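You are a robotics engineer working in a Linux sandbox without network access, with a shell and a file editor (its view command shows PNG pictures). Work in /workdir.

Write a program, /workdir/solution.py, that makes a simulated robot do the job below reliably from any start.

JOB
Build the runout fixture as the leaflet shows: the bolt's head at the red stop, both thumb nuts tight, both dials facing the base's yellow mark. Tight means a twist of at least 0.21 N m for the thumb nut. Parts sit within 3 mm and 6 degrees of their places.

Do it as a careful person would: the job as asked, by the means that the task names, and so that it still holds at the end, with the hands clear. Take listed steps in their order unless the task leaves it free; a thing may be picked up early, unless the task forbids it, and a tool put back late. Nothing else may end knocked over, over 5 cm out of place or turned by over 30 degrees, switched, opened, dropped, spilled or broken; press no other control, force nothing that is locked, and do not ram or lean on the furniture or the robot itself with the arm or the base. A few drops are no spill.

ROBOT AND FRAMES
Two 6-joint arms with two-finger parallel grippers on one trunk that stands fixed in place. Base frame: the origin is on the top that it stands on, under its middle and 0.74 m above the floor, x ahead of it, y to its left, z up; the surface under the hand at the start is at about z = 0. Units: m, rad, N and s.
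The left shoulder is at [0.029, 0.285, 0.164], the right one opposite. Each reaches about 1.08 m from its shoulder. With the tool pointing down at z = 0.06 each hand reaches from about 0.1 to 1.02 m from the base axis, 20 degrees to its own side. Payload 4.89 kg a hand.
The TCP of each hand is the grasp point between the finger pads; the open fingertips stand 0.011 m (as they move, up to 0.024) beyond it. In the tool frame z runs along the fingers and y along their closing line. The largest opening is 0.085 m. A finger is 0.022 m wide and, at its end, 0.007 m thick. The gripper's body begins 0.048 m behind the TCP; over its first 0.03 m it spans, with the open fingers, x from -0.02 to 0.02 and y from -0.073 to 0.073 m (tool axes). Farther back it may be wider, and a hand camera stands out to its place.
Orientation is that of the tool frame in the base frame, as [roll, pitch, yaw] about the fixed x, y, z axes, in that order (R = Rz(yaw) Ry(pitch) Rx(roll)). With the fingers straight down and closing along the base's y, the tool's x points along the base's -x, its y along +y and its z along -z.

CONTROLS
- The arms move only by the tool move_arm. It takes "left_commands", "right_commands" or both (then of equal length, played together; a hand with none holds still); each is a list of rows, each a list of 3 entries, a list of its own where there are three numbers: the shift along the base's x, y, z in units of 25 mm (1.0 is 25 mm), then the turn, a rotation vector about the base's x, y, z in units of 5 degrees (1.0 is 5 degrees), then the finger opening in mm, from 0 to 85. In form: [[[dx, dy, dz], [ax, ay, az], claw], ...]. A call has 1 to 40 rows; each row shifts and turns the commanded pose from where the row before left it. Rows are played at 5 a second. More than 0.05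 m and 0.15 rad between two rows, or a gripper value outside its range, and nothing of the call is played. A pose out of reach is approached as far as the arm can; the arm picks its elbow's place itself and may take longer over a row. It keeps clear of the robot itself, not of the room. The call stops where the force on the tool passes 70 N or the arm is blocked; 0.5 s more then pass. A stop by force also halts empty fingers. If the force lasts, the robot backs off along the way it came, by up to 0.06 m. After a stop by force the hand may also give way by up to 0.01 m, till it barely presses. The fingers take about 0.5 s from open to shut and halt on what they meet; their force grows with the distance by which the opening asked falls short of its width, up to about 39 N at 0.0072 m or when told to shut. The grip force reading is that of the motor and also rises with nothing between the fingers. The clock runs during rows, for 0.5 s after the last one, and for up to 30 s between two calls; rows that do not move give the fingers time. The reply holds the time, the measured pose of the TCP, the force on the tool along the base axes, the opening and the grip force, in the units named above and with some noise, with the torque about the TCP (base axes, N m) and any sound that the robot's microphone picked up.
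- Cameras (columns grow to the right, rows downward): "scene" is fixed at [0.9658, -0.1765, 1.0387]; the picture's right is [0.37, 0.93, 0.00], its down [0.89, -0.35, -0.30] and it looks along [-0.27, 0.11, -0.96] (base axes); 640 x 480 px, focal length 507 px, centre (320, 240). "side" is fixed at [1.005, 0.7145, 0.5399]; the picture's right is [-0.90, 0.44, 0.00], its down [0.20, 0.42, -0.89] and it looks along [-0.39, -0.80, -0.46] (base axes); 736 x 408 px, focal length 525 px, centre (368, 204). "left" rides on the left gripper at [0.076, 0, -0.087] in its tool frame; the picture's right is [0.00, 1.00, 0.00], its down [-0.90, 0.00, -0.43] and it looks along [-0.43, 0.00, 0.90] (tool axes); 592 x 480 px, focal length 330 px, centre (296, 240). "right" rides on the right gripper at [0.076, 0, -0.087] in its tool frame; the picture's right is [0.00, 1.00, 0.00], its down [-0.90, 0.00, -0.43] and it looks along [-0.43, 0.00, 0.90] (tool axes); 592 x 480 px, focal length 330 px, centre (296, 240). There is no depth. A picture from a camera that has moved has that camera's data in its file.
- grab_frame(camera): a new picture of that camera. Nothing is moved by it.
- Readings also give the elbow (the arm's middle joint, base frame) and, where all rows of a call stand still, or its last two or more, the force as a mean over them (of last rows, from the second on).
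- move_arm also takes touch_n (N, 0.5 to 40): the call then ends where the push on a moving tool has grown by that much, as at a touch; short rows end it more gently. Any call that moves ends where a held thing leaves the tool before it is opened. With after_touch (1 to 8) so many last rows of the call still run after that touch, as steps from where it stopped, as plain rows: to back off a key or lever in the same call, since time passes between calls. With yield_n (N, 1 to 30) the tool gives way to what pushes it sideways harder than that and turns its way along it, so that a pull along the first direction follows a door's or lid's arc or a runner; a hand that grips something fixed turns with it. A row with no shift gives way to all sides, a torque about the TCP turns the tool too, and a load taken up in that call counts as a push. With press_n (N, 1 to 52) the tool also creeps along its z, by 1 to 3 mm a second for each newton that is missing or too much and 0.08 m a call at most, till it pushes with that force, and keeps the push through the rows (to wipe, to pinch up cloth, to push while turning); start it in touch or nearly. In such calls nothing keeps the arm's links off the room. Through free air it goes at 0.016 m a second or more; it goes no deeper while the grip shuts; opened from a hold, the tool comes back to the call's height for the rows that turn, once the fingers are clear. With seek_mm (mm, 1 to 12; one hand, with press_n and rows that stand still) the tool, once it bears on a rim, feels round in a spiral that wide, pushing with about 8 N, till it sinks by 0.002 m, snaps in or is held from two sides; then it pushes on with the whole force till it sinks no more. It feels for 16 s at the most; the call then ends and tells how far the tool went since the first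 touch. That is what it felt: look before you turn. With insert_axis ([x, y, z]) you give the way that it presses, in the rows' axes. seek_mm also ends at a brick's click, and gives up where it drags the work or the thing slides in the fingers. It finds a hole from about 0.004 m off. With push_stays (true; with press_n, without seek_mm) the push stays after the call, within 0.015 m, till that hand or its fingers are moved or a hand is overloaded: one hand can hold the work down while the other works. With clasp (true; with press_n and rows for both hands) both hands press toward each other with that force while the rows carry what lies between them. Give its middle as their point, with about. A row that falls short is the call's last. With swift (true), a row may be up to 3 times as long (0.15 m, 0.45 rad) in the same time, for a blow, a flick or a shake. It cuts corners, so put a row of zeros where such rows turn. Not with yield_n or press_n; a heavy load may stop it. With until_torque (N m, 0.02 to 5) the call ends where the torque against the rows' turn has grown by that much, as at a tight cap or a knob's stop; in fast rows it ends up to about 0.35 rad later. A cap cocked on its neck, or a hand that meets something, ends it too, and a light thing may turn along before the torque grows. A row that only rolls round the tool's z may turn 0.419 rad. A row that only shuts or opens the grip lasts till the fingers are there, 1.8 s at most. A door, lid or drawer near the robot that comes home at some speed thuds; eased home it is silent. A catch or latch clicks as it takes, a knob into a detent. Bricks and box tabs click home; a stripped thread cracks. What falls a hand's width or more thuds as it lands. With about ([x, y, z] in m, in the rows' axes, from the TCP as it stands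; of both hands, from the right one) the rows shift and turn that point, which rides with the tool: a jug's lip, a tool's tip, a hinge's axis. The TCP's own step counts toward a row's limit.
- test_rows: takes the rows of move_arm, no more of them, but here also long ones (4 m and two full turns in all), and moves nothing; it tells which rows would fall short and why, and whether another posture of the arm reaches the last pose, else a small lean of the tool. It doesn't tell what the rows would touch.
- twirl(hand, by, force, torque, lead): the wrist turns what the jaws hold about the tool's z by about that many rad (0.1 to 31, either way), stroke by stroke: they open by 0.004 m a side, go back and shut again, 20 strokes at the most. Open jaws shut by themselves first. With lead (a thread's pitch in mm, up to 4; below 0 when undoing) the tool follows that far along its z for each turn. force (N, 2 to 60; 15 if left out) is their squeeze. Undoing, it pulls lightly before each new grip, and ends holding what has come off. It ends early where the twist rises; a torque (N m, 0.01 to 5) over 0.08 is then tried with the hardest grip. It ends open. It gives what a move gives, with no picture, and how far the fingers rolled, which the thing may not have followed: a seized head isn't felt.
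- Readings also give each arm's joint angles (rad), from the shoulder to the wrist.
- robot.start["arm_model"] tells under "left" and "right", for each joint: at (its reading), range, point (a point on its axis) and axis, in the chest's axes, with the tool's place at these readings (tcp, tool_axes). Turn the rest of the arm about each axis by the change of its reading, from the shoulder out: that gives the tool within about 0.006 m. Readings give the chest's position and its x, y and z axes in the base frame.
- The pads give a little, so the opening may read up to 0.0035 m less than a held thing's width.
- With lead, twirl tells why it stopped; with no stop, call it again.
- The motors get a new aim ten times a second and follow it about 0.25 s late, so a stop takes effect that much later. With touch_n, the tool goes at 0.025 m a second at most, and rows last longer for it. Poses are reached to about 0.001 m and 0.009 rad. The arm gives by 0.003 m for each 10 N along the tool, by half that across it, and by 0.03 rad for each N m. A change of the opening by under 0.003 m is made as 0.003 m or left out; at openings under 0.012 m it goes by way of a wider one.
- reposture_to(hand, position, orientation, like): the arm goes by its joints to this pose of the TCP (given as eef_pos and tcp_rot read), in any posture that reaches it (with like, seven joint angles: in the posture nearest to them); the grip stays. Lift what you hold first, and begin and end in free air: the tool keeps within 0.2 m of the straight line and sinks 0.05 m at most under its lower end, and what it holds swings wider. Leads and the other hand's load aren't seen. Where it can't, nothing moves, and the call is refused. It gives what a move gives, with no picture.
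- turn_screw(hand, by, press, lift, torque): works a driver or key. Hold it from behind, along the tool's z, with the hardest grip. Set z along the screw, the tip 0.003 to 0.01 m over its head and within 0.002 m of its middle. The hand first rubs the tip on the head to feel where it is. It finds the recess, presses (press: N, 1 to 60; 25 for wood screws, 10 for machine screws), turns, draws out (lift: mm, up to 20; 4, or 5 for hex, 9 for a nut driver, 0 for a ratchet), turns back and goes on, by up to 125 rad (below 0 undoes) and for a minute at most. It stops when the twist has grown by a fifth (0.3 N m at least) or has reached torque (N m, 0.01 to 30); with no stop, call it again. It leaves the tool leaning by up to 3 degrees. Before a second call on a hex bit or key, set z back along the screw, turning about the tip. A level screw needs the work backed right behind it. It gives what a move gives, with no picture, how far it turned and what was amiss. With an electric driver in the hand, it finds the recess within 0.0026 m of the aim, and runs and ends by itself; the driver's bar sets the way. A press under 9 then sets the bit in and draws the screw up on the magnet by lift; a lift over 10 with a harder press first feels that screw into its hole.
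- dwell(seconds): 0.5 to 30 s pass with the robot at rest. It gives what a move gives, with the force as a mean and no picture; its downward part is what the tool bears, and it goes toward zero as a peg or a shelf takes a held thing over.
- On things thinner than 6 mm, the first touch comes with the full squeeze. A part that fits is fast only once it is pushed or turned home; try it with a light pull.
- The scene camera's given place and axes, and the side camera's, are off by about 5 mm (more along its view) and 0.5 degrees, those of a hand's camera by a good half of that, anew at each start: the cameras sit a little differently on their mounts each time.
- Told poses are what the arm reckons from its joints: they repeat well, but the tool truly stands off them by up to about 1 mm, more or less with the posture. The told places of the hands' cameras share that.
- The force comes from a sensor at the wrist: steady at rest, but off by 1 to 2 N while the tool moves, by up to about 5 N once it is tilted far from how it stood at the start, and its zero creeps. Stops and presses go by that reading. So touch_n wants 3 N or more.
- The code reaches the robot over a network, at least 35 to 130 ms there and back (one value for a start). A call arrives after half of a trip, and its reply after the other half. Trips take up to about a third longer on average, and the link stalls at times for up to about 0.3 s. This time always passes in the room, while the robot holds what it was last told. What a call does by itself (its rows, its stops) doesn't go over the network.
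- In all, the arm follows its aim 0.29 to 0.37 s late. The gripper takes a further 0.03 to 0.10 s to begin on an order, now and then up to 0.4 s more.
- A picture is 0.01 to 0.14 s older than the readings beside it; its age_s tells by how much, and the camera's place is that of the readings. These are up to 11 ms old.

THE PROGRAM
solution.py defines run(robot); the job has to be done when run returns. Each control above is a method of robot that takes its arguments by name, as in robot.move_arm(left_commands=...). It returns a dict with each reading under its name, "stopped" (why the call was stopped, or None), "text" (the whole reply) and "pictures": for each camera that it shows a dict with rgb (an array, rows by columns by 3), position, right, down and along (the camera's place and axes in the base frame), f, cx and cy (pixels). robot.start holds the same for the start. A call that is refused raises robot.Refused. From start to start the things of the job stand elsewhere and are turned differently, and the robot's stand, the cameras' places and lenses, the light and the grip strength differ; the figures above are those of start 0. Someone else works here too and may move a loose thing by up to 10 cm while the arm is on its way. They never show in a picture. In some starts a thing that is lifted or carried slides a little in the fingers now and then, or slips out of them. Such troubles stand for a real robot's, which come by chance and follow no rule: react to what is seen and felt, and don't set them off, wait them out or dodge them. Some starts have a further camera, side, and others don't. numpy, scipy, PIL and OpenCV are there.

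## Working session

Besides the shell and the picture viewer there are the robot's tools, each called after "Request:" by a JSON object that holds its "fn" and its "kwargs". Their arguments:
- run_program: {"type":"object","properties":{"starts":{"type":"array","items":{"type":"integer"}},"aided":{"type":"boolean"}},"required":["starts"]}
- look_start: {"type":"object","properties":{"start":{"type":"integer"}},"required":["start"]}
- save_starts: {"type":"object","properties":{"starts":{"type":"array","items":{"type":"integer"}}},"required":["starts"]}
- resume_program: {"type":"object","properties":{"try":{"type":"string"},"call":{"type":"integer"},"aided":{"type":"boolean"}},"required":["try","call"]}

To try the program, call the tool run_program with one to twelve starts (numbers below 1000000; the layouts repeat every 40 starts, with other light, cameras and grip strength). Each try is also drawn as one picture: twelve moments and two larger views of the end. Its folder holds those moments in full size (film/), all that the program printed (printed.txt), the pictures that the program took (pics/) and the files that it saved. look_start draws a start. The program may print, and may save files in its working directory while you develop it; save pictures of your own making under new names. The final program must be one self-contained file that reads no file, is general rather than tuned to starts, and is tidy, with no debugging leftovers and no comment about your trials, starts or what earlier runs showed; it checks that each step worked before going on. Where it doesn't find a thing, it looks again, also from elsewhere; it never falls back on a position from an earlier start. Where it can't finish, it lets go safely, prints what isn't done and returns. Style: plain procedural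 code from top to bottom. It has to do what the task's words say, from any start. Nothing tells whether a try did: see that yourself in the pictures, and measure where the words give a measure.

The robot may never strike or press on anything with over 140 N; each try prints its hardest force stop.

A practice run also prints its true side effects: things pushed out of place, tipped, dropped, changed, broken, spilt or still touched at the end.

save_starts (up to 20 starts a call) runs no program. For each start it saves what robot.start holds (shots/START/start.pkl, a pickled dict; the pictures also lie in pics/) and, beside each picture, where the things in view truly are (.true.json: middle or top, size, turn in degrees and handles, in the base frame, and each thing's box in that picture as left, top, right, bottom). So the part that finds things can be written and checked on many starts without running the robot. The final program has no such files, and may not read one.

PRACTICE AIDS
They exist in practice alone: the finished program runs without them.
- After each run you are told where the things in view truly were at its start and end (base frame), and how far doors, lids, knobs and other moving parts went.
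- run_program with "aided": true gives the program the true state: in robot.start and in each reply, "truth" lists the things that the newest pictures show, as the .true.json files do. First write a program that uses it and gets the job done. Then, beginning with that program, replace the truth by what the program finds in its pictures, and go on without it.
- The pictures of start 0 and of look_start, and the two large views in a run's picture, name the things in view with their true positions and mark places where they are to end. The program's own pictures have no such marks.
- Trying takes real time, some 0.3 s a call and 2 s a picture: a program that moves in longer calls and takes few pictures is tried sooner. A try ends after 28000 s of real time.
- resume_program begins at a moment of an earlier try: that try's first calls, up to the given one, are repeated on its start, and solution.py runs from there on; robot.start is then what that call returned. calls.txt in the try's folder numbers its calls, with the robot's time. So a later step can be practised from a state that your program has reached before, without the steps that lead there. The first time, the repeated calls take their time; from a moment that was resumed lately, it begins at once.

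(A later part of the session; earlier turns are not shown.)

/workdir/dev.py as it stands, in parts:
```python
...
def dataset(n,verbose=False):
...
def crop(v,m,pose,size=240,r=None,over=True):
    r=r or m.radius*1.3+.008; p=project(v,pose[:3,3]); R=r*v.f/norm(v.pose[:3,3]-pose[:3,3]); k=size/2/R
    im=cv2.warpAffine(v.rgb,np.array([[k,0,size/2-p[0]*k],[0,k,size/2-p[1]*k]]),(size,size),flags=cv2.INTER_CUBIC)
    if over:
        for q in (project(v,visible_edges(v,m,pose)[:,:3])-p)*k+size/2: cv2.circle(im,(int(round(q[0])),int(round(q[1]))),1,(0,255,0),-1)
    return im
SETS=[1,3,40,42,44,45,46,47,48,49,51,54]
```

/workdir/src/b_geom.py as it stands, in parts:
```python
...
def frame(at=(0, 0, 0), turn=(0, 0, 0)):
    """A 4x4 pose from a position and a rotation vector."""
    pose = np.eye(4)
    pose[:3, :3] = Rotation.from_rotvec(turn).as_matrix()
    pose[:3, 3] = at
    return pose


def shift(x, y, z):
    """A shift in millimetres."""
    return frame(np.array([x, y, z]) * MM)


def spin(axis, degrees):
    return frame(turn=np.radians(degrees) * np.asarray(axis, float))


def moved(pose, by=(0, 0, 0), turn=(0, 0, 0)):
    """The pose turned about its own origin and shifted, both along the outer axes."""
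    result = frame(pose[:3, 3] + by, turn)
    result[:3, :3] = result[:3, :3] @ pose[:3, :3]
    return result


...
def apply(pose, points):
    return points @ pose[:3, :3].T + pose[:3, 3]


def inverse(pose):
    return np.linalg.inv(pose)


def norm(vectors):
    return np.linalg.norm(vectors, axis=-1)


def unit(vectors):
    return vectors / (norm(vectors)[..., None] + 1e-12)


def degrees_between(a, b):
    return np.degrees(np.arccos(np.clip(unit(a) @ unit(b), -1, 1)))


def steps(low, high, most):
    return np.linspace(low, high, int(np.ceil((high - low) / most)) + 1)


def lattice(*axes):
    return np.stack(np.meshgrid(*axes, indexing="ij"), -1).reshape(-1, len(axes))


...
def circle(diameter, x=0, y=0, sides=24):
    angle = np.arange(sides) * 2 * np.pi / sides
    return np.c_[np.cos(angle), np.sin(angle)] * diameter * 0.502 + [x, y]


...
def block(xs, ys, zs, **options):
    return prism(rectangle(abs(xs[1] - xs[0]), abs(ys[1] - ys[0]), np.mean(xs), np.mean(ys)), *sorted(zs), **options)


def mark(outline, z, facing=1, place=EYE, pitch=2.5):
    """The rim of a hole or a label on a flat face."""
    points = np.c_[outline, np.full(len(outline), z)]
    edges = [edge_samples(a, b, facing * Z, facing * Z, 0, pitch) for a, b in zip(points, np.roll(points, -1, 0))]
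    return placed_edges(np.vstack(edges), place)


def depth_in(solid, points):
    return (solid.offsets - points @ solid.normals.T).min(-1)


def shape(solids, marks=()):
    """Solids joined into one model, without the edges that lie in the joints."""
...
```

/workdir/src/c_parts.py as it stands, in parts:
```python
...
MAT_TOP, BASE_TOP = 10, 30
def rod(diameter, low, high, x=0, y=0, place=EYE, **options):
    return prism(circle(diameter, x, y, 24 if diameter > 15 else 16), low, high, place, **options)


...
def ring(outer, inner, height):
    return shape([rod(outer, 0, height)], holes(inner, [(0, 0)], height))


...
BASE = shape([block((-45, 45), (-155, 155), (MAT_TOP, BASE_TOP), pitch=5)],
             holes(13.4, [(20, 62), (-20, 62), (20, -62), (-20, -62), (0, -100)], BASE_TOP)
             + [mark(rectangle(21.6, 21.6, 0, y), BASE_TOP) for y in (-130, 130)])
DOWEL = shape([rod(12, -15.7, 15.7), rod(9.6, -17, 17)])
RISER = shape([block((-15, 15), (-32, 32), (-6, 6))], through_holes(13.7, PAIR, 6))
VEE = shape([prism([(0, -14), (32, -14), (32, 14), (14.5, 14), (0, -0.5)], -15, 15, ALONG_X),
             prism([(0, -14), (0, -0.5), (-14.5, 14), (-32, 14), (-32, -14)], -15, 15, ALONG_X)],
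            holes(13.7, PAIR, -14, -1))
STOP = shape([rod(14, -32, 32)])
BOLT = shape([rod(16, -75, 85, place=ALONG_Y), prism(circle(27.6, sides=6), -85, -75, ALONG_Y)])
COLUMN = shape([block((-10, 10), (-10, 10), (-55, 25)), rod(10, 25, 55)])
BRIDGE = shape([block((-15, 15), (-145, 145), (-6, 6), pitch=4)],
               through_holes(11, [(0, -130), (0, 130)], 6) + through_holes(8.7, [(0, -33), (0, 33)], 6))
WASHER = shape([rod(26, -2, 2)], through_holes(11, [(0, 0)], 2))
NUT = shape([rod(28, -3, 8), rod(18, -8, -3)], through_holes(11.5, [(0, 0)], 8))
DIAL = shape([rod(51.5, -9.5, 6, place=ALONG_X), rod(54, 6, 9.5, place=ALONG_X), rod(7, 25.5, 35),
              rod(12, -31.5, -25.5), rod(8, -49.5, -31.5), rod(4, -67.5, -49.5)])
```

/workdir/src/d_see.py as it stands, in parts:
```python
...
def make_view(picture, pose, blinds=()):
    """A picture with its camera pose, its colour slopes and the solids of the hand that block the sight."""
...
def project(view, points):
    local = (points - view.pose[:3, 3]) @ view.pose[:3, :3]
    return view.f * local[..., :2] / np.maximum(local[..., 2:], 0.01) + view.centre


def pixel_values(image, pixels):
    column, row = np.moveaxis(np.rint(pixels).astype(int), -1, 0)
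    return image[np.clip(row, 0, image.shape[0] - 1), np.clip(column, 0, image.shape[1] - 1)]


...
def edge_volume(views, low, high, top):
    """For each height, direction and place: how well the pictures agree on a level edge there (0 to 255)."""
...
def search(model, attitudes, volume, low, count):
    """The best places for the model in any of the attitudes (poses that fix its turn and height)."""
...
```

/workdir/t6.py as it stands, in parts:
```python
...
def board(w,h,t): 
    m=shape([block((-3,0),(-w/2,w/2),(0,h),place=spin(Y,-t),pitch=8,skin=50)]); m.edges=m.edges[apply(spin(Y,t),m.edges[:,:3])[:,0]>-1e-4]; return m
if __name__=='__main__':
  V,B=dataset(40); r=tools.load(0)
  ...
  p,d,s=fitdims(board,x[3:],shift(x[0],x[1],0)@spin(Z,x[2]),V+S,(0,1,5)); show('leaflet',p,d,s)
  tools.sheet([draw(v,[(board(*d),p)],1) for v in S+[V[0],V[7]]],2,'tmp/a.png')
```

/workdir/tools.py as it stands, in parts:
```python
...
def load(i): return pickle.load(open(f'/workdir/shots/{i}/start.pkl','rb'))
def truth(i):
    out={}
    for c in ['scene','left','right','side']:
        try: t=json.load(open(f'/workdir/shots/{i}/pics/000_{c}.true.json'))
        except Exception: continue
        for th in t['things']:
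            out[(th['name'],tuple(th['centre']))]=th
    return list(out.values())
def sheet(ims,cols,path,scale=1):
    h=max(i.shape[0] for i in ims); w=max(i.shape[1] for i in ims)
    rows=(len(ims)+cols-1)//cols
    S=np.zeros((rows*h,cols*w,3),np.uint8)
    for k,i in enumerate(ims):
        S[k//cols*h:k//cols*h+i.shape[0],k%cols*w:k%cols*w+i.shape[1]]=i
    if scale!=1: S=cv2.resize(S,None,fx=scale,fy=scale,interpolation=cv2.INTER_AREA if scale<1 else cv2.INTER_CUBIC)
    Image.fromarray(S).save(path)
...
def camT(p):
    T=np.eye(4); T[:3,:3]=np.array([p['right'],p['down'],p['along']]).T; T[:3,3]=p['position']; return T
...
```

```bash
cd /workdir
cat > t8.py <<'EOF'
exec(open('dev.py').read())
np.set_printoptions(suppress=True,linewidth=200)
def upright(up):
    axis=np.cross(up,Z); return frame(turn=np.radians(degrees_between(up,Z))*(unit(axis) if norm(axis)>1e-6 else Y))
K=dict(dowel=(DOWEL,[Z,X],True,4),riser=(RISER,[Z],False,2),vee=(VEE,[Z,X],False,2),nut=(NUT,[Z,-Z,X],True,2),dial=(DIAL,[X,-X],False,2))
def attitudes(model,rests,rnd,tilt):
    out=[]
    for rest in rests:
        if tilt==0: ways=[0]
        elif rnd: ways=[0] if abs(rest[2])>.5 else [0,180]
        else: ways=np.arange(0,360,360/round(tilt*.4))
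        for way in ways:
            lean=spin(Y,tilt)@spin(Z,way)@upright(rest)
            for yaw in ([0] if rnd and abs(lean[2,2])>.99 else range(0,360,15 if rnd else 10)):
                p=spin(Z,yaw)@lean; zl=apply(p,model.corners)[:,2].min()
                out+=[moved(p,[0,0,f*MM-zl]) for f in(0,10)]
    return out
def nearviews(V,at,n=7):
    return sorted([v for v in V if pixel_values(v.open,project(v,at))],key=lambda v:norm(v.pose[:3,3]-at))[:n]
if __name__=='__main__':
 for n in map(int,sys.argv[1:]):
    V,B=dataset(n); t=time.time()
    low=np.array([-.23,-.48]); vol=edge_volume([v for v in V if v.tag=='survey'],low,np.array([.28,.48]),.065); print(n,'vol',round(time.time()-t,1))
    T=tools.truth(n%40); b=np.array([x['centre'] for x in T if 'bolt' in x['name']][0])-[.175,0,.026]
    ims=[]
    for name,(m,rests,rnd,cnt) in K.items():
        t=time.time(); c=search(m,attitudes(m,rests,rnd,0),vol,low,20); t1=time.time()-t
        F=[(*fit(m,p,nearviews(V,p[:3,3])),i) for i,p in enumerate(c)]; F.sort(key=lambda f:-f[1])
        tr=[(np.array(x['centre'])-b,x['tilt']) for x in T if name in x['name']]
        def tag(p):
            if not tr: return ''
            d=[norm(p[:3,3]-q[0]) for q in tr]; k=np.argmin(d); return f'*{k}:{d[k]*1000:.1f}/t{tr[k][1]}' if d[k]<.015 else ''
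        print(' ',name,round(t1,1),round(time.time()-t,1),len(tr),' '.join(f'{s:.2f}#{i}{tag(p)}' for p,s,i in F[:9]))
        ims+=[crop(nearviews(V,p[:3,3])[0],m,p,200) for p,s,i in F[:8]]
    tools.sheet(ims,8,f'tmp/a.png')
EOF
python3 t8.py 1 42 40
```

```text
1 vol 2.7
  dowel 0.0 0.5 4 0.46#0*0:0.7/t0 0.46#2*3:1.3/t0 0.44#3*2:1.2/t0 0.34#1 0.34#6 0.33#12 0.31#10 0.31#19 0.28#18
  riser 0.1 0.7 2 0.59#0*0:0.9/t0 0.57#1*1:1.7/t0 0.36#7 0.33#6 0.31#8 0.29#9 0.28#10 0.26#11 0.26#16
  vee 0.1 0.8 2 0.48#2*0:1.6/t0 0.48#6*1:1.6/t0 0.35#0 0.34#3 0.28#1 0.28#12 0.27#18 0.27#9 0.27#17
  nut 0.0 0.5 0 0.61#0 0.61#3 0.58#2 0.58#1 0.38#5 0.32#6 0.30#7 0.29#4 0.25#8
  dial 0.1 1.2 1 0.45#0 0.23#1 0.21#10 0.20#14 0.20#3 0.20#19 0.20#5 0.19#16 0.19#8
42 vol 2.8
  dowel 0.0 0.5 4 0.47#1*0:0.5/t0 0.47#0*2:0.4/t0 0.46#5*3:0.4/t0 0.36#3 0.34#14*1:1.1/t90 0.33#2 0.32#4 0.31#19 0.31#6
  riser 0.0 0.6 2 0.62#0*1:0.7/t0 0.57#1*0:0.8/t14 0.35#9 0.35#10 0.33#2 0.30#7 0.26#8 0.24#17 0.23#12
  vee 0.1 0.8 2 0.57#0*1:1.4/t90 0.48#2*0:0.7/t0 0.38#1 0.30#3 0.28#9 0.26#6 0.25#10 0.25#4 0.24#14
  nut 0.0 0.5 0 0.55#1 0.55#5 0.51#0 0.49#6 0.36#3 0.33#4 0.32#7 0.29#2 0.28#19
  dial 0.1 1.0 1 0.33#0 0.32#1 0.21#15 0.20#6 0.19#8 0.19#16 0.18#4 0.18#7 0.18#2
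40 vol 3.1
  dowel 0.0 0.5 4 0.54#3*0:0.8/t0 0.51#1*3:0.5/t0 0.50#0*2:0.7/t0 0.40#2*1:2.8/t90 0.39#5 0.35#13 0.35#4 0.35#16 0.35#6
  riser 0.1 0.6 2 0.67#0*1:0.6/t0 0.64#1*0:0.5/t12 0.32#2 0.29#6 0.28#4 0.28#10 0.28#17 0.27#7 0.25#8
  vee 0.1 0.7 2 0.63#0*0:2.8/t90 0.53#1*1:0.6/t0 0.41#2 0.32#4 0.30#16 0.28#7 0.27#5 0.25#11 0.25#17
  nut 0.0 0.5 0 0.64#2 0.63#3 0.61#0 0.57#1 0.40#4 0.35#6 0.33#5 0.31#8 0.30#11
  dial 0.1 1.0 1 0.40#0 0.35#1 0.23#18 0.22#8 0.22#17 0.22#10 0.21#3 0.21#7 0.21#6
```

View /workdir/tmp/a.png

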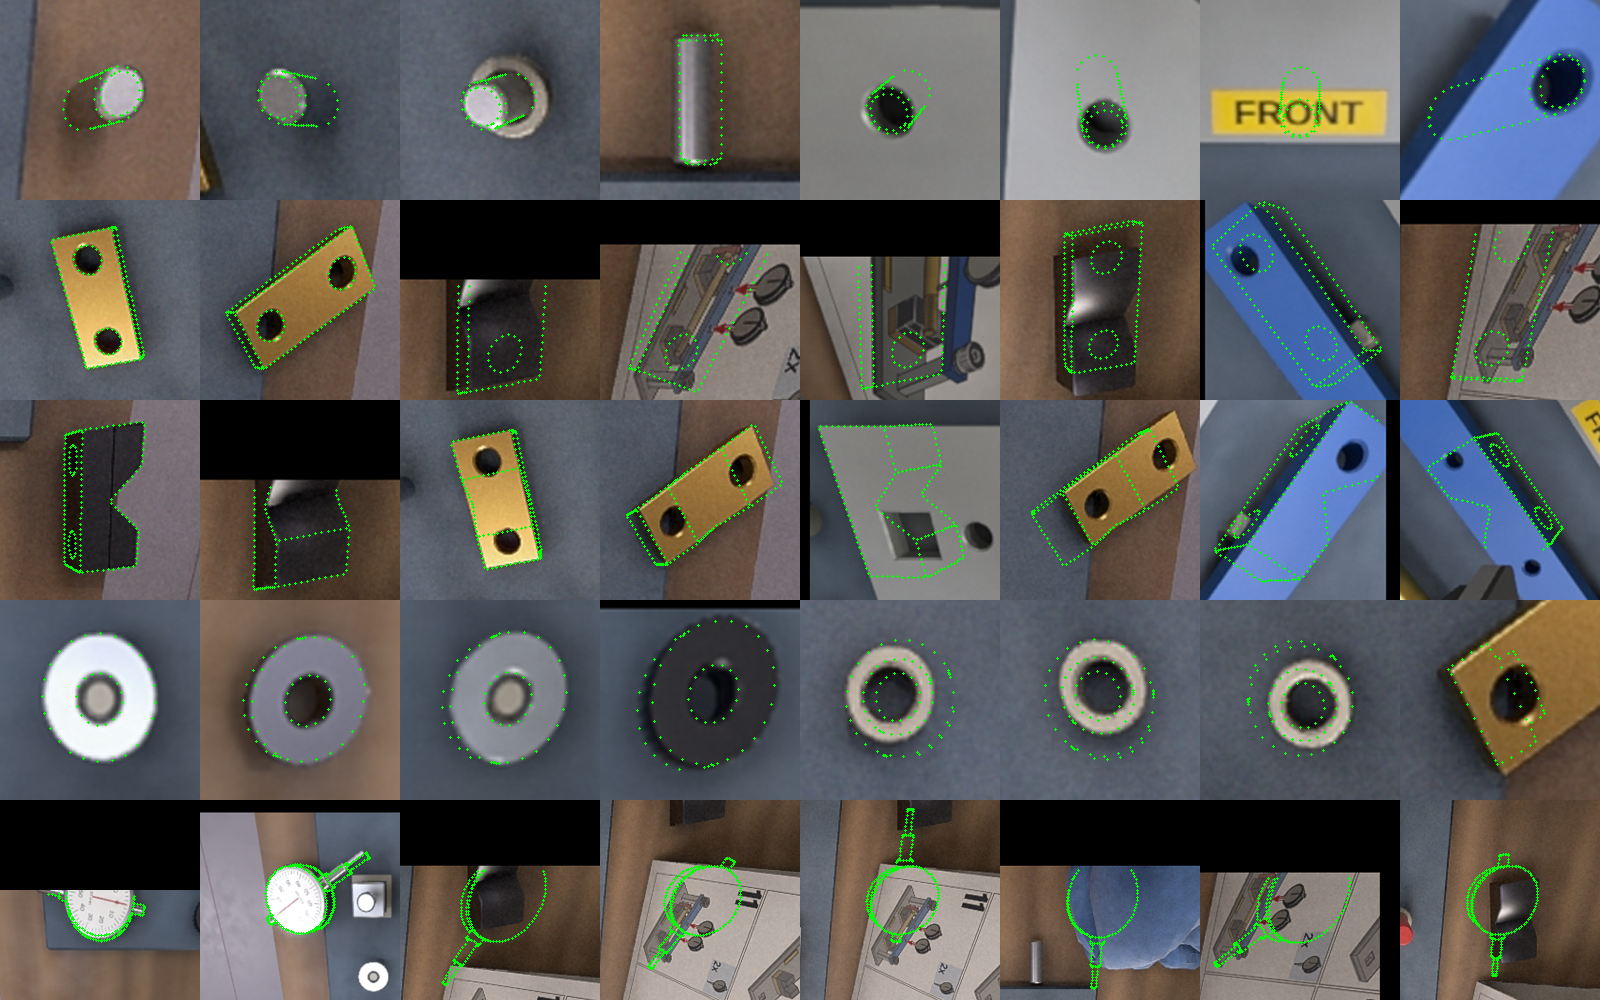

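```bash
cd /workdir && cat > t9.py <<'EOF'
exec(open('t6.py').read().split("if __name__")[0])
np.set_printoptions(suppress=True,linewidth=200,precision=3)
def chain(m,q):
    out=[EYE]
    for p,a,d in zip(np.array(m['point']),np.array(m['axis']),np.array(q)-m['at']): out.append(out[-1]@frame(p,a*d)@frame(-p))
    return out
def links(m,q):
    C=chain(m,q); P=np.array([apply(C[i],np.array(m['point'][i])) for i in range(7)])+[0,0,.164]
    ax=C[1][:3,:3]@m['axis'][1]; e=P[3]+((P[1]-P[3])@ax)*ax
    return dict(upper=(P[1],e),elbow=(e,P[3]),fore=(P[3],P[4]),w1=(P[4],P[5]),w2=(P[5],P[6]))
L=shape([block((-3,0),(-213,213),(0,305),place=spin(Y,-30),pitch=8,skin=3)])
for n,lp in((54,(-93,-.5,.3)),(1,(-80.5,-15.3,-1.1)),(3,(-78.3,1,-.7)),(42,(-90.6,.4,-3.7)),(45,(-78,10.4,-.2)),(49,(-87.8,29.7,-3))):
    P=pickle.load(open(f'data/{n}.pkl','rb')); r=tools.load(n%40); T=tools.truth(n%40); b=np.array([x['centre'] for x in T if 'bolt' in x['name']][0])-[.175,0,.026]
    S=apply(frame(b)@shift(lp[0],lp[1],0)@spin(Z,lp[2]),L.skin)
    from scipy.spatial import cKDTree; tr=cKDTree(S); print(n,b)
    for k,p in enumerate(P):
        for h in('left','right'):
            if h!=p['cam'] and k not in(0,len(P)-1): continue
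            for name,(a,c) in links(r['arm_model'][h],p['r'][h+'_joint angles']).items():
                d=tr.query(np.linspace(a,c,30))[0].min()
                if d<.068: print('  ',k,p['tag'],h,name,round(d,3),np.array(p['r'][h+'_eef_pos']),p['r']['stopped'])
EOF
python3 t9.py
```

```text
54 [ 0.425 -0.1    0.   ]
   9 survey right upper 0.06 [ 0.406 -0.513  0.202] None
   10 survey right upper 0.041 [ 0.586 -0.547  0.203] None
   11 survey right upper 0.063 [ 0.586 -0.458  0.202] None
   33 base right upper 0.039 [ 0.451 -0.6    0.329] None
1 [0.425 0.1   0.   ]
   0 over left upper 0.054 [0.45 0.6  0.33] None
   27 survey left upper 0.057 [0.585 0.547 0.203] None
   34 low left upper 0.028 [0.78  0.113 0.105] stopped in row 5 (left hand): the arm was blocked (upper arm on something outside); the commanded pose is now the measured one
   35 low left upper 0.028 [0.777 0.11  0.112] stopped in row 2 (left hand): the arm was blocked (upper arm on something outside); the commanded pose is now the measured one
   36 low left upper 0.045 [0.826 0.228 0.124] None
   37 low left upper 0.028 [0.775 0.227 0.117] None
   38 low left upper 0.034 [0.826 0.358 0.124] None
   39 low left upper 0.022 [0.782 0.357 0.121] stopped in row 5 (left hand): the arm was blocked (upper arm on something outside); the commanded pose is now the measured one
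   40 low left upper 0.024 [0.806 0.419 0.127] stopped in row 4 (left hand): the arm was blocked; the commanded pose is now the measured one
   41 low left upper 0.014 [0.767 0.416 0.125] stopped in row 5 (left hand): the arm was blocked (upper arm on something outside); the commanded pose is now the measured one
3 [0.425 0.1   0.   ]
   0 over left upper 0.054 [0.45  0.6   0.331] None
   27 survey left upper 0.057 [0.586 0.547 0.203] None
   34 low left upper 0.029 [0.78  0.111 0.114] stopped in row 5 (left hand): the arm was blocked (upper arm on something outside); the commanded pose is now the measured one
   35 low left upper 0.029 [0.773 0.109 0.117] stopped in row 2 (left hand): the arm was blocked (upper arm on something outside); the commanded pose is now the measured one
   36 low left upper 0.046 [0.823 0.229 0.127] None
   37 low left upper 0.028 [0.772 0.227 0.12 ] None
   38 low left upper 0.035 [0.823 0.359 0.128] None
   39 low left upper 0.024 [0.785 0.356 0.125] stopped in row 5 (left hand): the arm was blocked (upper arm on something outside); the commanded pose is now the measured one
   40 low left upper 0.025 [0.801 0.398 0.13 ] stopped in row 3 (left hand): the arm was blocked; the commanded pose is now the measured one
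   41 low left upper 0.003 [0.752 0.4   0.12 ] None
42 [0.425 0.1   0.   ]
   0 over left upper 0.052 [0.451 0.6   0.329] None
   27 survey left upper 0.055 [0.586 0.547 0.203] None
45 [0.425 0.1   0.   ]
   0 over left upper 0.053 [0.45 0.6  0.33] None
   27 survey left upper 0.056 [0.585 0.547 0.202] None
49 [0.425 0.1   0.   ]
   0 over left upper 0.051 [0.45 0.6  0.33] None
   27 survey left upper 0.054 [0.586 0.547 0.202] None
```

```bash
cd /workdir && ls runs/008_start54/film runs/006_start3/film; cat runs/006_start3/printed.txt | head; cat > t10.py <<'EOF'
exec(open('t9.py').read().split("for n,lp in")[0])
from PIL import Image
ims=[]
for n,run,lp in((54,'008_start54',(-93,-.5,.3)),(3,'006_start3',(-78.3,1,-.7))):
    P=pickle.load(open(f'data/{n}.pkl','rb')); r=tools.load(n%40); T=tools.truth(n%40); b=np.array([x['centre'] for x in T if 'bolt' in x['name']][0])-[.175,0,.026]
    f=sorted(glob.glob(f'runs/{run}/film/*'))[-1]; print(f)
    im=np.array(Image.open(f).convert('RGB')); v=make_view(r['pictures']['scene'],tools.camT(r['pictures']['scene']))
    for h in('left','right'):
        for name,(a,c) in links(r['arm_model'][h],P[-1]['r'][h+'_joint angles']).items():
            for p in np.linspace(a,c,3 if name in('upper','fore') else 2):
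                q=project(v,p); cv2.circle(im,tuple(np.int32(q).tolist()),int(.05*v.f/((p-v.pose[:3,3])@v.pose[:3,2])),(255,0,0),1)
    for q in project(v,apply(frame(b)@shift(lp[0],lp[1],0)@spin(Z,lp[2]),L.edges[:,:3])): cv2.circle(im,tuple(np.int32(q).tolist()),1,(0,255,0),-1)
    ims.append(im)
tools.sheet(ims,2,'tmp/a.png',1.3)
EOF
python3 t10.py
```

```text
runs/006_start3/film:
00_0s.png
01_6s.png
02_19s.png
03_26s.png
04_40s.png
05_46s.png
06_59s.png
07_66s.png
08_78s.png
09_85s.png
10_98s.png
11_98s.png

runs/008_start54/film:
00_0s.png
01_6s.png
02_12s.png
03_17s.png
04_26s.png
05_32s.png
06_45s.png
07_51s.png
08_56s.png
09_63s.png
10_69s.png
11_73s.png
left [0.785 0.1   0.25 ] -160 -20 stopped in row 31 (left hand): the arm was blocked (upper arm on something outside); the commanded pose is now the measured one
left [0.785 0.1   0.06 ] -160 -20 stopped in row 5 (left hand): the arm was blocked (upper arm on something outside); the commanded pose is now the measured one
left [0.735 0.1   0.05 ] -160 -45 stopped in row 2 (left hand): the arm was blocked (upper arm on something outside); the commanded pose is now the measured one
left [0.735 0.35  0.05 ] -160 -45 stopped in row 5 (left hand): the arm was blocked (upper arm on something outside); the commanded pose is now the measured one
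left [0.785 0.48  0.06 ] -160 -20 stopped in row 3 (left hand): the arm was blocked; the commanded pose is now the measured one
runs/008_start54/film/11_73s.png
runs/006_start3/film/11_98s.png
```

View /workdir/tmp/a.png

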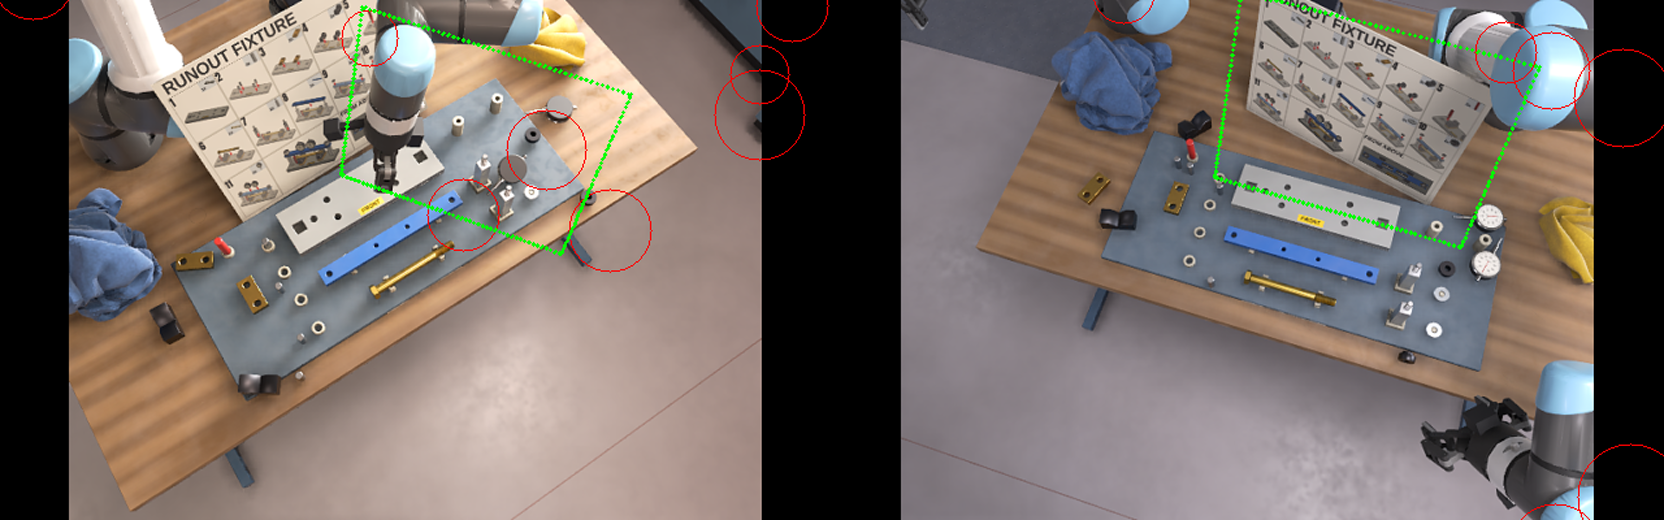

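```bash
cd /workdir
python3 - <<'EOF'
s=open('/workdir/src/c_parts.py').read()
s+='''POST = ring(22, 9, 40)
LEAN = spin(Y, -30)
LEAFLET = shape([block((-3, 0), (-213, 213), (0, 305), place=LEAN, pitch=8)])
LEAFLET.edges = LEAFLET.edges[apply(inverse(LEAN), LEAFLET.edges[:, :3])[:, 0] > -MM]

# The mat and its holders, in the bench frame: the base's middle at table height, x toward its yellow mark.
MAT = (-73, 213), (-358, 358)
RINGS = [(x, -195) for x in (-5, 55, 115, 175)]
POSTS = [(-15, 225), (-15, 315)]
SOCKETS = [(100, 197), (170, 197)]
PEGS = [(100, 265), (170, 265)]
HOLDERS = ([(shape([block(*MAT, (-20, MAT_TOP), pitch=20)]), EYE), (BASE, EYE)]
           + [(ring(22, 14, 10), shift(x, y, MAT_TOP)) for x, y in RINGS + [(-35, -262)]]
           + [(POST, shift(x, y, MAT_TOP)) for x, y in POSTS]
           + [(shape([block((-16, 16), (-16, 16), (0, 14))]), shift(x, y, MAT_TOP)) for x, y in SOCKETS]
           + [(shape([rod(18, 0, 8), rod(9, 8, 12)]), shift(x, y, MAT_TOP)) for x, y in PEGS]
           + [(shape([block((-22, 22), (-6, 6), (0, 14))]), shift(105, y, MAT_TOP)) for y in (-87, 87)]
           + [(shape([block((-15, 15), (-6, 6), (0, 15))]), shift(175, y, MAT_TOP)) for y in (-48, 48)])


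def hold(closing, width, across, up):
    """Where the pads go: the axis that they close along, the width there and the patch that they should cover."""
    return Record(place=spin(Z, 90) if closing == "x" else EYE, width=width,
                  patch=lattice(steps(*across, 2), steps(*up, 1)) * MM)


def kind(model, count, rests, fold, flips, holds, homes=()):
    """rests: the model's axes that point up when it lies still. fold: how many turns about z look alike (24: round).
    flips: whether it is the same upside down. homes: its places in the holders."""
    turns = [spin(Z, 360 * k / fold) for k in range(fold)]
    return Record(model=model, count=count, rests=rests, round=fold == 24, turns=turns, holds=holds, homes=homes,
                  alike=turns + [spin(Y, 180) @ turn for turn in turns if flips])


KINDS = {
    "bridge": kind(BRIDGE, 1, [Z], 2, True, [hold("x", 30, (-11, 11), (-5, 6))], [shift(105, 0, 24)]),
    "bolt": kind(BOLT, 1, [Z], 1, True, [hold("x", 16, (-11, 11), (-6, 6))], [shift(175, 0, 26)]),
    "column": kind(COLUMN, 2, [Z, X], 4, False, [hold("y", 20, (-10, 10), (1, 25))],
                   [shift(x, y, 65) for x, y in SOCKETS]),
    "stop": kind(STOP, 1, [Z, X], 24, False, [hold("y", 14, (0, 0), (12, 32))], [shift(-35, -262, 42)]),
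    "washer": kind(WASHER, 2, [Z], 24, True, [hold("y", 26, (0, 0), (-3.5, 2))], [shift(x, y, 20) for x, y in PEGS]),
    "dial": kind(DIAL, 2, [X, -X], 1, False, [hold("y", 54, (-9, 9), (-2, 2)), hold("x", 19, (-11, 11), (-4, 24))],
                 [shift(x, y, 81.5) @ spin(Z, yaw) for x, y in POSTS for yaw in range(0, 180, 15)]),
    "riser": kind(RISER, 2, [Z, X], 2, True, [hold("x", 30, (-11, 11), (-3.5, 6)), hold("y", 64, (-11, 11), (-3.5, 6))]),
    "vee": kind(VEE, 2, [Z, X, -Z, Y], 2, False, [hold("x", 30, (-11, 11), (-10, 0)), hold("y", 64, (-11, 11), (-6, 12))]),
    "nut": kind(NUT, 2, [Z, X, -Z], 24, False, [hold("y", 28, (0, 0), (-3, 8))]),
    "dowel": kind(DOWEL, 4, [Z, X], 24, True, [hold("y", 12, (0, 0), (1, 16))], [shift(x, y, 27) for x, y in RINGS]),
}


'''
open('/workdir/src/c_parts.py','w').write(s)
EOF
cat > src/e_find.py <<'EOF'
# ---------------------------------------------------------------- telling what lies where

FLAT = np.eye(6)[[0, 1, 5]]
TABLE_LOW, TABLE_HIGH = np.array([-0.26, -0.52]), np.array([0.30, 0.52])
SURE = 0.3


def thing(name, model, pose, state):
    """state: fixed (not a part), loose, held, or set (in its final place)."""
    return Record(name=name, model=model, pose=pose, state=state)


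def near(things, point, reach, but=None):
    return [t for t in things if t is not but and t.state != "held" and norm(t.pose[:3, 3] - point) < reach + t.model.radius]


def views_of(views, point, most=7):
    showing = [view for view in views if pixel_values(view.open, project(view, point))]
    return sorted(showing, key=lambda view: norm(view.pose[:3, 3] - point))[:most]


def turn_between(start, end):
    axis = np.cross(start, end)
    return np.radians(degrees_between(start, end)) * (unit(axis) if norm(axis) > 1e-6 else Y)


def resting(model, pose, floor):
    """The pose moved up or down till the model's lowest point is at the floor's height."""
    return moved(pose, (floor * MM - apply(pose, model.corners)[:, 2].min()) * Z)


def attitudes(sort):
    """The ways in which a part can lie on the table or the mat, level or leaning."""
    poses = []
    for rest in sort.rests:
        for tilt in (0, 15, 30, 45) if sort.model.radius < 0.08 else (0,):
            for way in np.arange(0, 360, 360 / max(1, round(0.3 * tilt)) if tilt and not sort.round else 180 if tilt else 360):
                lean = spin(Y, tilt) @ spin(Z, way) @ frame(turn=turn_between(rest, Z))
                step = 360 if sort.round and lean[2, 2] ** 2 > 0.99 else min(15, 0.4 / sort.model.radius)
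                poses += [resting(sort.model, spin(Z, yaw) @ lean, floor)
                          for yaw in np.arange(0, 360, step) for floor in (0, MAT_TOP)]
    return poses


def levelled(sort, pose):
    """The nearest pose in which the part sits in a holder or lies flat, or None."""
    for home in sort.homes:
        if norm(home[:3, 3] - pose[:3, 3]) < 4 * MM and abs(pose[2, 2]) > 0.95:
            pose = moved(pose, turn=turn_between(pose[:3, 2], np.sign(pose[2, 2]) * Z))
            return moved(pose, (home[2, 3] - pose[2, 3]) * Z)
    ups = [pose[:3, :3] @ turn[:3, :3] @ rest for rest in sort.rests for turn in sort.alike]
    if sort.round and len(sort.rests) > 1:
        ups.append(unit(Z - pose[2, 2] * pose[:3, 2]))
    up = max(ups, key=lambda axis: axis[2])
    pose = moved(pose, turn=turn_between(up, Z))
    flat = min((resting(sort.model, pose, floor) for floor in (0, MAT_TOP, BASE_TOP)), key=lambda p: abs(p[2, 3] - pose[2, 3]))
    return flat if degrees_between(up, Z) < 12 and abs(flat[2, 3] - pose[2, 3]) < 3 * MM else None


def dial_side(pose, views):
    """Above zero where the views say that the dial's printed face is where the pose has it, below zero where not."""
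    votes = 0
    disc = np.vstack([circle(diameter, sides=40) for diameter in range(6, 44, 4)]) * MM
    for view in views:
        facing = unit(view.pose[:3, 3] - pose[:3, 3]) @ pose[:3, 0]
        pixels = project(view, apply(pose, np.c_[np.full(len(disc), np.sign(facing) * 9.5 * MM), disc]))
        if abs(facing) > 0.4 and pixel_values(view.open, pixels).mean() > 0.9:
            slope = np.hypot(*(norm(pixel_values(s, pixels)) for s in view.slopes))
            votes += facing * np.clip(np.log(np.percentile(slope, 80) / 0.03), -1, 1)
    return votes


def fit_part(name, pose, views, things, reaches=(4, 3, 2, 1.5, 1, 1)):
    """Fits a part near a guess; a level pose is taken where it explains the pictures about as well as a leaning one."""
    sort = KINDS[name]
    views = views_of(views, pose[:3, 3])
    others = [t for t in near(things, pose[:3, 3], sort.model.radius + 0.04) if t.model is not HOLDERS[0][0]]
    pose, score = fit(sort.model, pose, views, others, reaches)
    if name == "dial" and dial_side(pose, views) < 0:
        pose, score = fit(sort.model, pose @ spin(Z, 180), views, others)
    flat = levelled(sort, pose)
    if flat is not None:
        flat, flat_score = fit(sort.model, flat, views, others, (2, 1.5, 1, 1), FLAT)
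        if flat_score > score - 0.05:
            pose, score = flat, max(score, flat_score)
    if sort.round and abs(pose[2, 2]) < 0.9999:
        level = unit(np.cross(Z, pose[:3, 2]))
        pose[:3, :2] = np.c_[np.cross(level, pose[:3, 2]), level]
    return pose, score


def overlaps(name, pose, things):
    """Whether a part at this pose would reach into the table or into a known thing, its own holder aside."""
    sort = KINDS[name]
    points = apply(pose, sort.model.skin[::7])
    at_home = any(norm(home[:3, 3] - pose[:3, 3]) < 3 * MM for home in sort.homes)
    inside = points[:, 2] < -3 * MM
    for other in near(things, pose[:3, 3], sort.model.radius):
        if other.state != "fixed" or not at_home:
            local = apply(inverse(other.pose), points)
            for solid in other.model.solids:
                inside |= depth_in(solid, local) > (-MM if other.model is LEAFLET else 1.5 * MM)
            if other.state != "fixed" and norm(other.pose[:3, 3] - pose[:3, 3]) < 8 * MM:
                return True
    return inside.mean() > 0.04


def missing(job, name):
    return KINDS[name].count - sum(t.name == name for t in job.things)


def accept(job, guesses, views, least):
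    """Adds the guesses that fit best as loose parts, while parts of their kind are missing."""
    fits = [(name, *fit_part(name, pose, views, job.things)) for name, pose in guesses if not overlaps(name, pose, job.things)]
    for name, pose, score in sorted(fits, key=lambda found: -found[2] * KINDS[found[0]].model.radius ** 0.2):
        if score > least and missing(job, name) and not overlaps(name, pose, job.things):
            job.things.append(thing(name, KINDS[name].model, pose, "loose"))


def identify(job, views, low=TABLE_LOW, high=TABLE_HIGH):
    """Looks in the views for the parts whose place is not known: in their holders first, then anywhere."""
    accept(job, [(name, home) for name, sort in KINDS.items() if missing(job, name) for home in sort.homes], views, 0.4)
    wanted = [name for name in KINDS if missing(job, name)]
    if wanted:
        volume = edge_volume(views, low, high, 0.07)
        accept(job, [(name, pose) for name in wanted
                     for pose in search(KINDS[name].model, attitudes(KINDS[name]), volume, low, 40)], views, SURE - 0.04)


def find_base(view):
    low, high = np.array([0.25, -0.4]), np.array([0.75, 0.4])
    volume = edge_volume([view], low, high, 0.035)
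    guesses = search(BASE, [spin(Z, yaw) for yaw in range(-30, 31, 2)], volume, low, 5)
    return max((fit(BASE, guess, [view], freedom=FLAT) for guess in guesses), key=lambda found: found[1])


def find_leaflet(views):
    low, high = np.array([-0.2, -0.15]), np.array([-0.06, 0.15])
    guesses = search(LEAFLET, [spin(Z, yaw) for yaw in range(-15, 16)], edge_volume(views, low, high, 0.1), low, 12)
    return max((fit(LEAFLET, guess, views, freedom=FLAT) for guess in guesses), key=lambda found: found[1])


EOF
sed -i 's/\[a-d\]_/[a-e]_/' dev.py
cat > t11.py <<'EOF'
exec(open('dev.py').read())
np.set_printoptions(suppress=True,linewidth=200)
TN=dict(dowel='dowel',riser='riser',vee='vee',dial='dial',bridge='bridge',bolt='bolt',column='column',stop='stop',washer='washer',nut='nut')
for n in map(int,sys.argv[1:]) if sys.argv[1:] else SETS:
    V,B=dataset(n); t=time.time(); V=[v for v in V if v.tag!='low']
    job=Record(things=[thing('holder',m,p,'fixed') for m,p in HOLDERS])
    lp,ls=find_leaflet(V); job.things.append(thing('leaflet',LEAFLET,lp,'fixed')); t1=time.time()-t
    identify(job,V)
    T=tools.truth(n%40); b=np.array([x['centre'] for x in T if 'bolt' in x['name']][0])-[.175,0,.026]
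    print(n,'leaflet',np.round(lp[:2,3]*1000),round(ls,2),round(t1,1),round(time.time()-t,1),'missing',[k for k in KINDS if missing(job,k)])
    ims=[]; out=[]
    for th in sorted([t for t in job.things if t.state=='loose'],key=lambda t:list(KINDS).index(t.name)):
        tr=[(norm(np.array(x['centre'])-b-th.pose[:3,3]),x['tilt']) for x in T if th.name in x['name']]
        d,tilt=min(tr) if tr else (1,0); s=fit_part(th.name,th.pose,V,[t for t in job.things if t is not th],(1,))[1]
        out.append(f"{th.name[:3]} {s:.2f} t{np.degrees(np.arccos(th.pose[2,2])):.0f}"+(f"/{tilt} {d*1000:.1f}" if d<.02 else ' ?')+(f" side {dial_side(th.pose,views_of(V,th.pose[:3,3])):.1f} up {th.pose[2,0]:.1f}" if th.name=='dial' else ''))
        if th.name in('dial','riser','vee','nut','dowel'):
            vs=sorted(views_of(V,th.pose[:3,3]),key=lambda v:norm(project(v,th.pose[:3,3])-[296,150]))
            ims.append(crop(vs[0],th.model,th.pose,150))
    print('   '+' | '.join(out))
    tools.sheet(ims,12,f'tmp/id{n}.png')
EOF
python3 t11.py 40 1 54
```

```text
40 leaflet [-98.   5.] 0.51 2.8 26.7 missing []
   bri 0.65 t0/0 0.1 | bol 0.38 t0/90 0.5 | col 0.48 tnan/0 0.2 | col 0.42 tnan/0 0.7 | sto 0.65 t0/0 0.4 | was 0.59 t0/0 0.2 | was 0.59 t0/0 0.3 | dia 0.43 t90 ? side 2.4 up 1.0 | dia 0.43 t106/102 16.6 side 1.3 up 1.0 | ris 0.66 t0/0 0.5 | ris 0.64 t12/12 0.5 | vee 0.58 t90/90 0.7 | vee 0.51 t0/0 0.5 | nut 0.61 t0 ? | nut 0.55 t0 ? | dow 0.53 t0/0 0.6 | dow 0.54 t0/0 0.6 | dow 0.51 t0/0 0.5 | dow 0.36 t90/90 1.8
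1 leaflet [-81. -14.] 0.51 2.8 24.6 missing ['vee', 'dowel']
   bri 0.67 t0/0 0.2 | bol 0.44 t0/90 0.4 | col 0.52 t0/0 0.1 | col 0.46 t0/0 0.1 | sto 0.59 t0/0 0.9 | was 0.58 t0/0 0.3 | was 0.61 tnan/0 0.2 | dia 0.46 t90/90 16.4 side 1.6 up -1.0 | dia 0.31 t78 ? side 0.6 up -0.7 | ris 0.57 t0/0 0.1 | ris 0.56 t0/0 0.6 | vee 0.46 t0/0 1.3 | nut 0.59 t0 ? | nut 0.59 t11 ? | dow 0.45 t0/0 1.2 | dow 0.42 t0/0 0.9 | dow 0.41 t13/0 2.9
54 leaflet [-93.  -0.] 0.35 2.8 27.3 missing ['vee']
   bri 0.65 t0/0 0.3 | bol 0.41 tnan/90 0.4 | col 0.46 t0/0 0.3 | col 0.43 t0/0 0.7 | sto 0.60 t0/0 0.6 | was 0.52 tnan/0 1.1 | was 0.26 t45 ? | dia 0.46 t90/90 17.0 side 4.8 up -1.0 | dia 0.42 t75/75 16.0 side 2.0 up -0.9 | ris 0.58 t0/0 0.5 | ris 0.59 t0/0 1.1 | vee 0.48 t0/0 0.8 | nut 0.60 t0 ? | nut 0.56 t0 ? | dow 0.49 t0/0 0.4 | dow 0.48 t0/0 0.4 | dow 0.41 t0/0 0.2 | dow 0.38 t0/0 0.4/workdir/t11.py:15: RuntimeWarning: invalid value encountered in arccos
  out.append(f"{th.name[:3]} {s:.2f} t{np.degrees(np.arccos(th.pose[2,2])):.0f}"+(f"/{tilt} {d*1000:.1f}" if d<.02 else ' ?')+(f" side {dial_side(th.pose,views_of(V,th.pose[:3,3])):.1f} up {th.pose[2,0]:.1f}" if th.name=='dial' else ''))
```

```bash
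cd /workdir && cat > t12.py <<'EOF'
exec(open('dev.py').read())
np.set_printoptions(suppress=True,linewidth=200,precision=3)
ims=[]
for n,names in((1,('vee','dowel')),(54,('vee',))):
    V,B=dataset(n); V=[v for v in V if v.tag!='low']
    job=Record(things=[thing('holder',m,p,'fixed') for m,p in HOLDERS])
    T=tools.truth(n%40); b=np.array([x['centre'] for x in T if 'bolt' in x['name']][0])-[.175,0,.026]
    t=time.time(); vol=edge_volume(V,TABLE_LOW,TABLE_HIGH,.07); print('vol',time.time()-t)
    for name in names:
        t=time.time(); A=attitudes(KINDS[name]); C=search(KINDS[name].model,A,vol,TABLE_LOW,40); print(name,len(A),time.time()-t)
        for x in T:
            if name in x['name']:
                c=np.array(x['centre'])-b; d=[norm(p[:3,3]-c) for p in C]; k=int(np.argmin(d)); p,s=fit_part(name,C[k],V,job.things)
                print(n,name,c,x['tilt'],'rank',k,round(d[k]*1000,1),C[k][2,:3],overlaps(name,C[k],job.things),'->',round(norm(p[:3,3]-c)*1000,1),round(s,2),p[2,:3],overlaps(name,p,job.things),len(views_of(V,c,99)))
                ims.append(crop(views_of(V,c)[0],KINDS[name].model,p,200))
tools.sheet(ims,8,'tmp/a.png')
EOF
python3 t12.py
```

```text
vol 5.603582382202148
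vee 7840 6.115979194641113
1 vee [ 0.22  -0.391  0.014] 0 rank 39 1.0 [-0.  0.  1.] False -> 1.3 0.48 [0. 0. 1.] False 5
1 vee [ 0.053 -0.406  0.014] 0 rank 21 128.6 [-0.  0. -1.] True -> 127.1 0.43 [ 0.009 -0.006 -1.   ] True 6
dowel 626 0.4011497497558594
1 dowel [ 0.009 -0.389  0.017] 0 rank 2 3.7 [-0.259  0.     0.966] False -> 2.9 0.41 [-0.224  0.     0.975] False 6
1 dowel [0.245 0.101 0.006] 90 rank 6 135.6 [-0.5    0.     0.866] True -> 137.1 0.32 [-0.407  0.     0.913] True 3
1 dowel [ 0.068 -0.217  0.027] 0 rank 14 4.6 [-0.259  0.     0.966] False -> 0.9 0.41 [ 0. -0.  1.] False 6
1 dowel [ 0.017 -0.222  0.027] 0 rank 13 3.1 [-0.259  0.     0.966] False -> 3.8 0.41 [-0.272  0.     0.962] False 7
vol 5.8492348194122314
vee 7840 6.444242477416992
54 vee [ 0.207 -0.325  0.024] 0 rank 6 0.5 [-0.  0.  1.] False -> 0.8 0.51 [0. 0. 1.] False 7
54 vee [ 0.024 -0.411  0.014] 0 rank 2 115.7 [-0.  0. -1.] True -> 118.8 0.47 [-0.058 -0.019 -0.998] True 4
```

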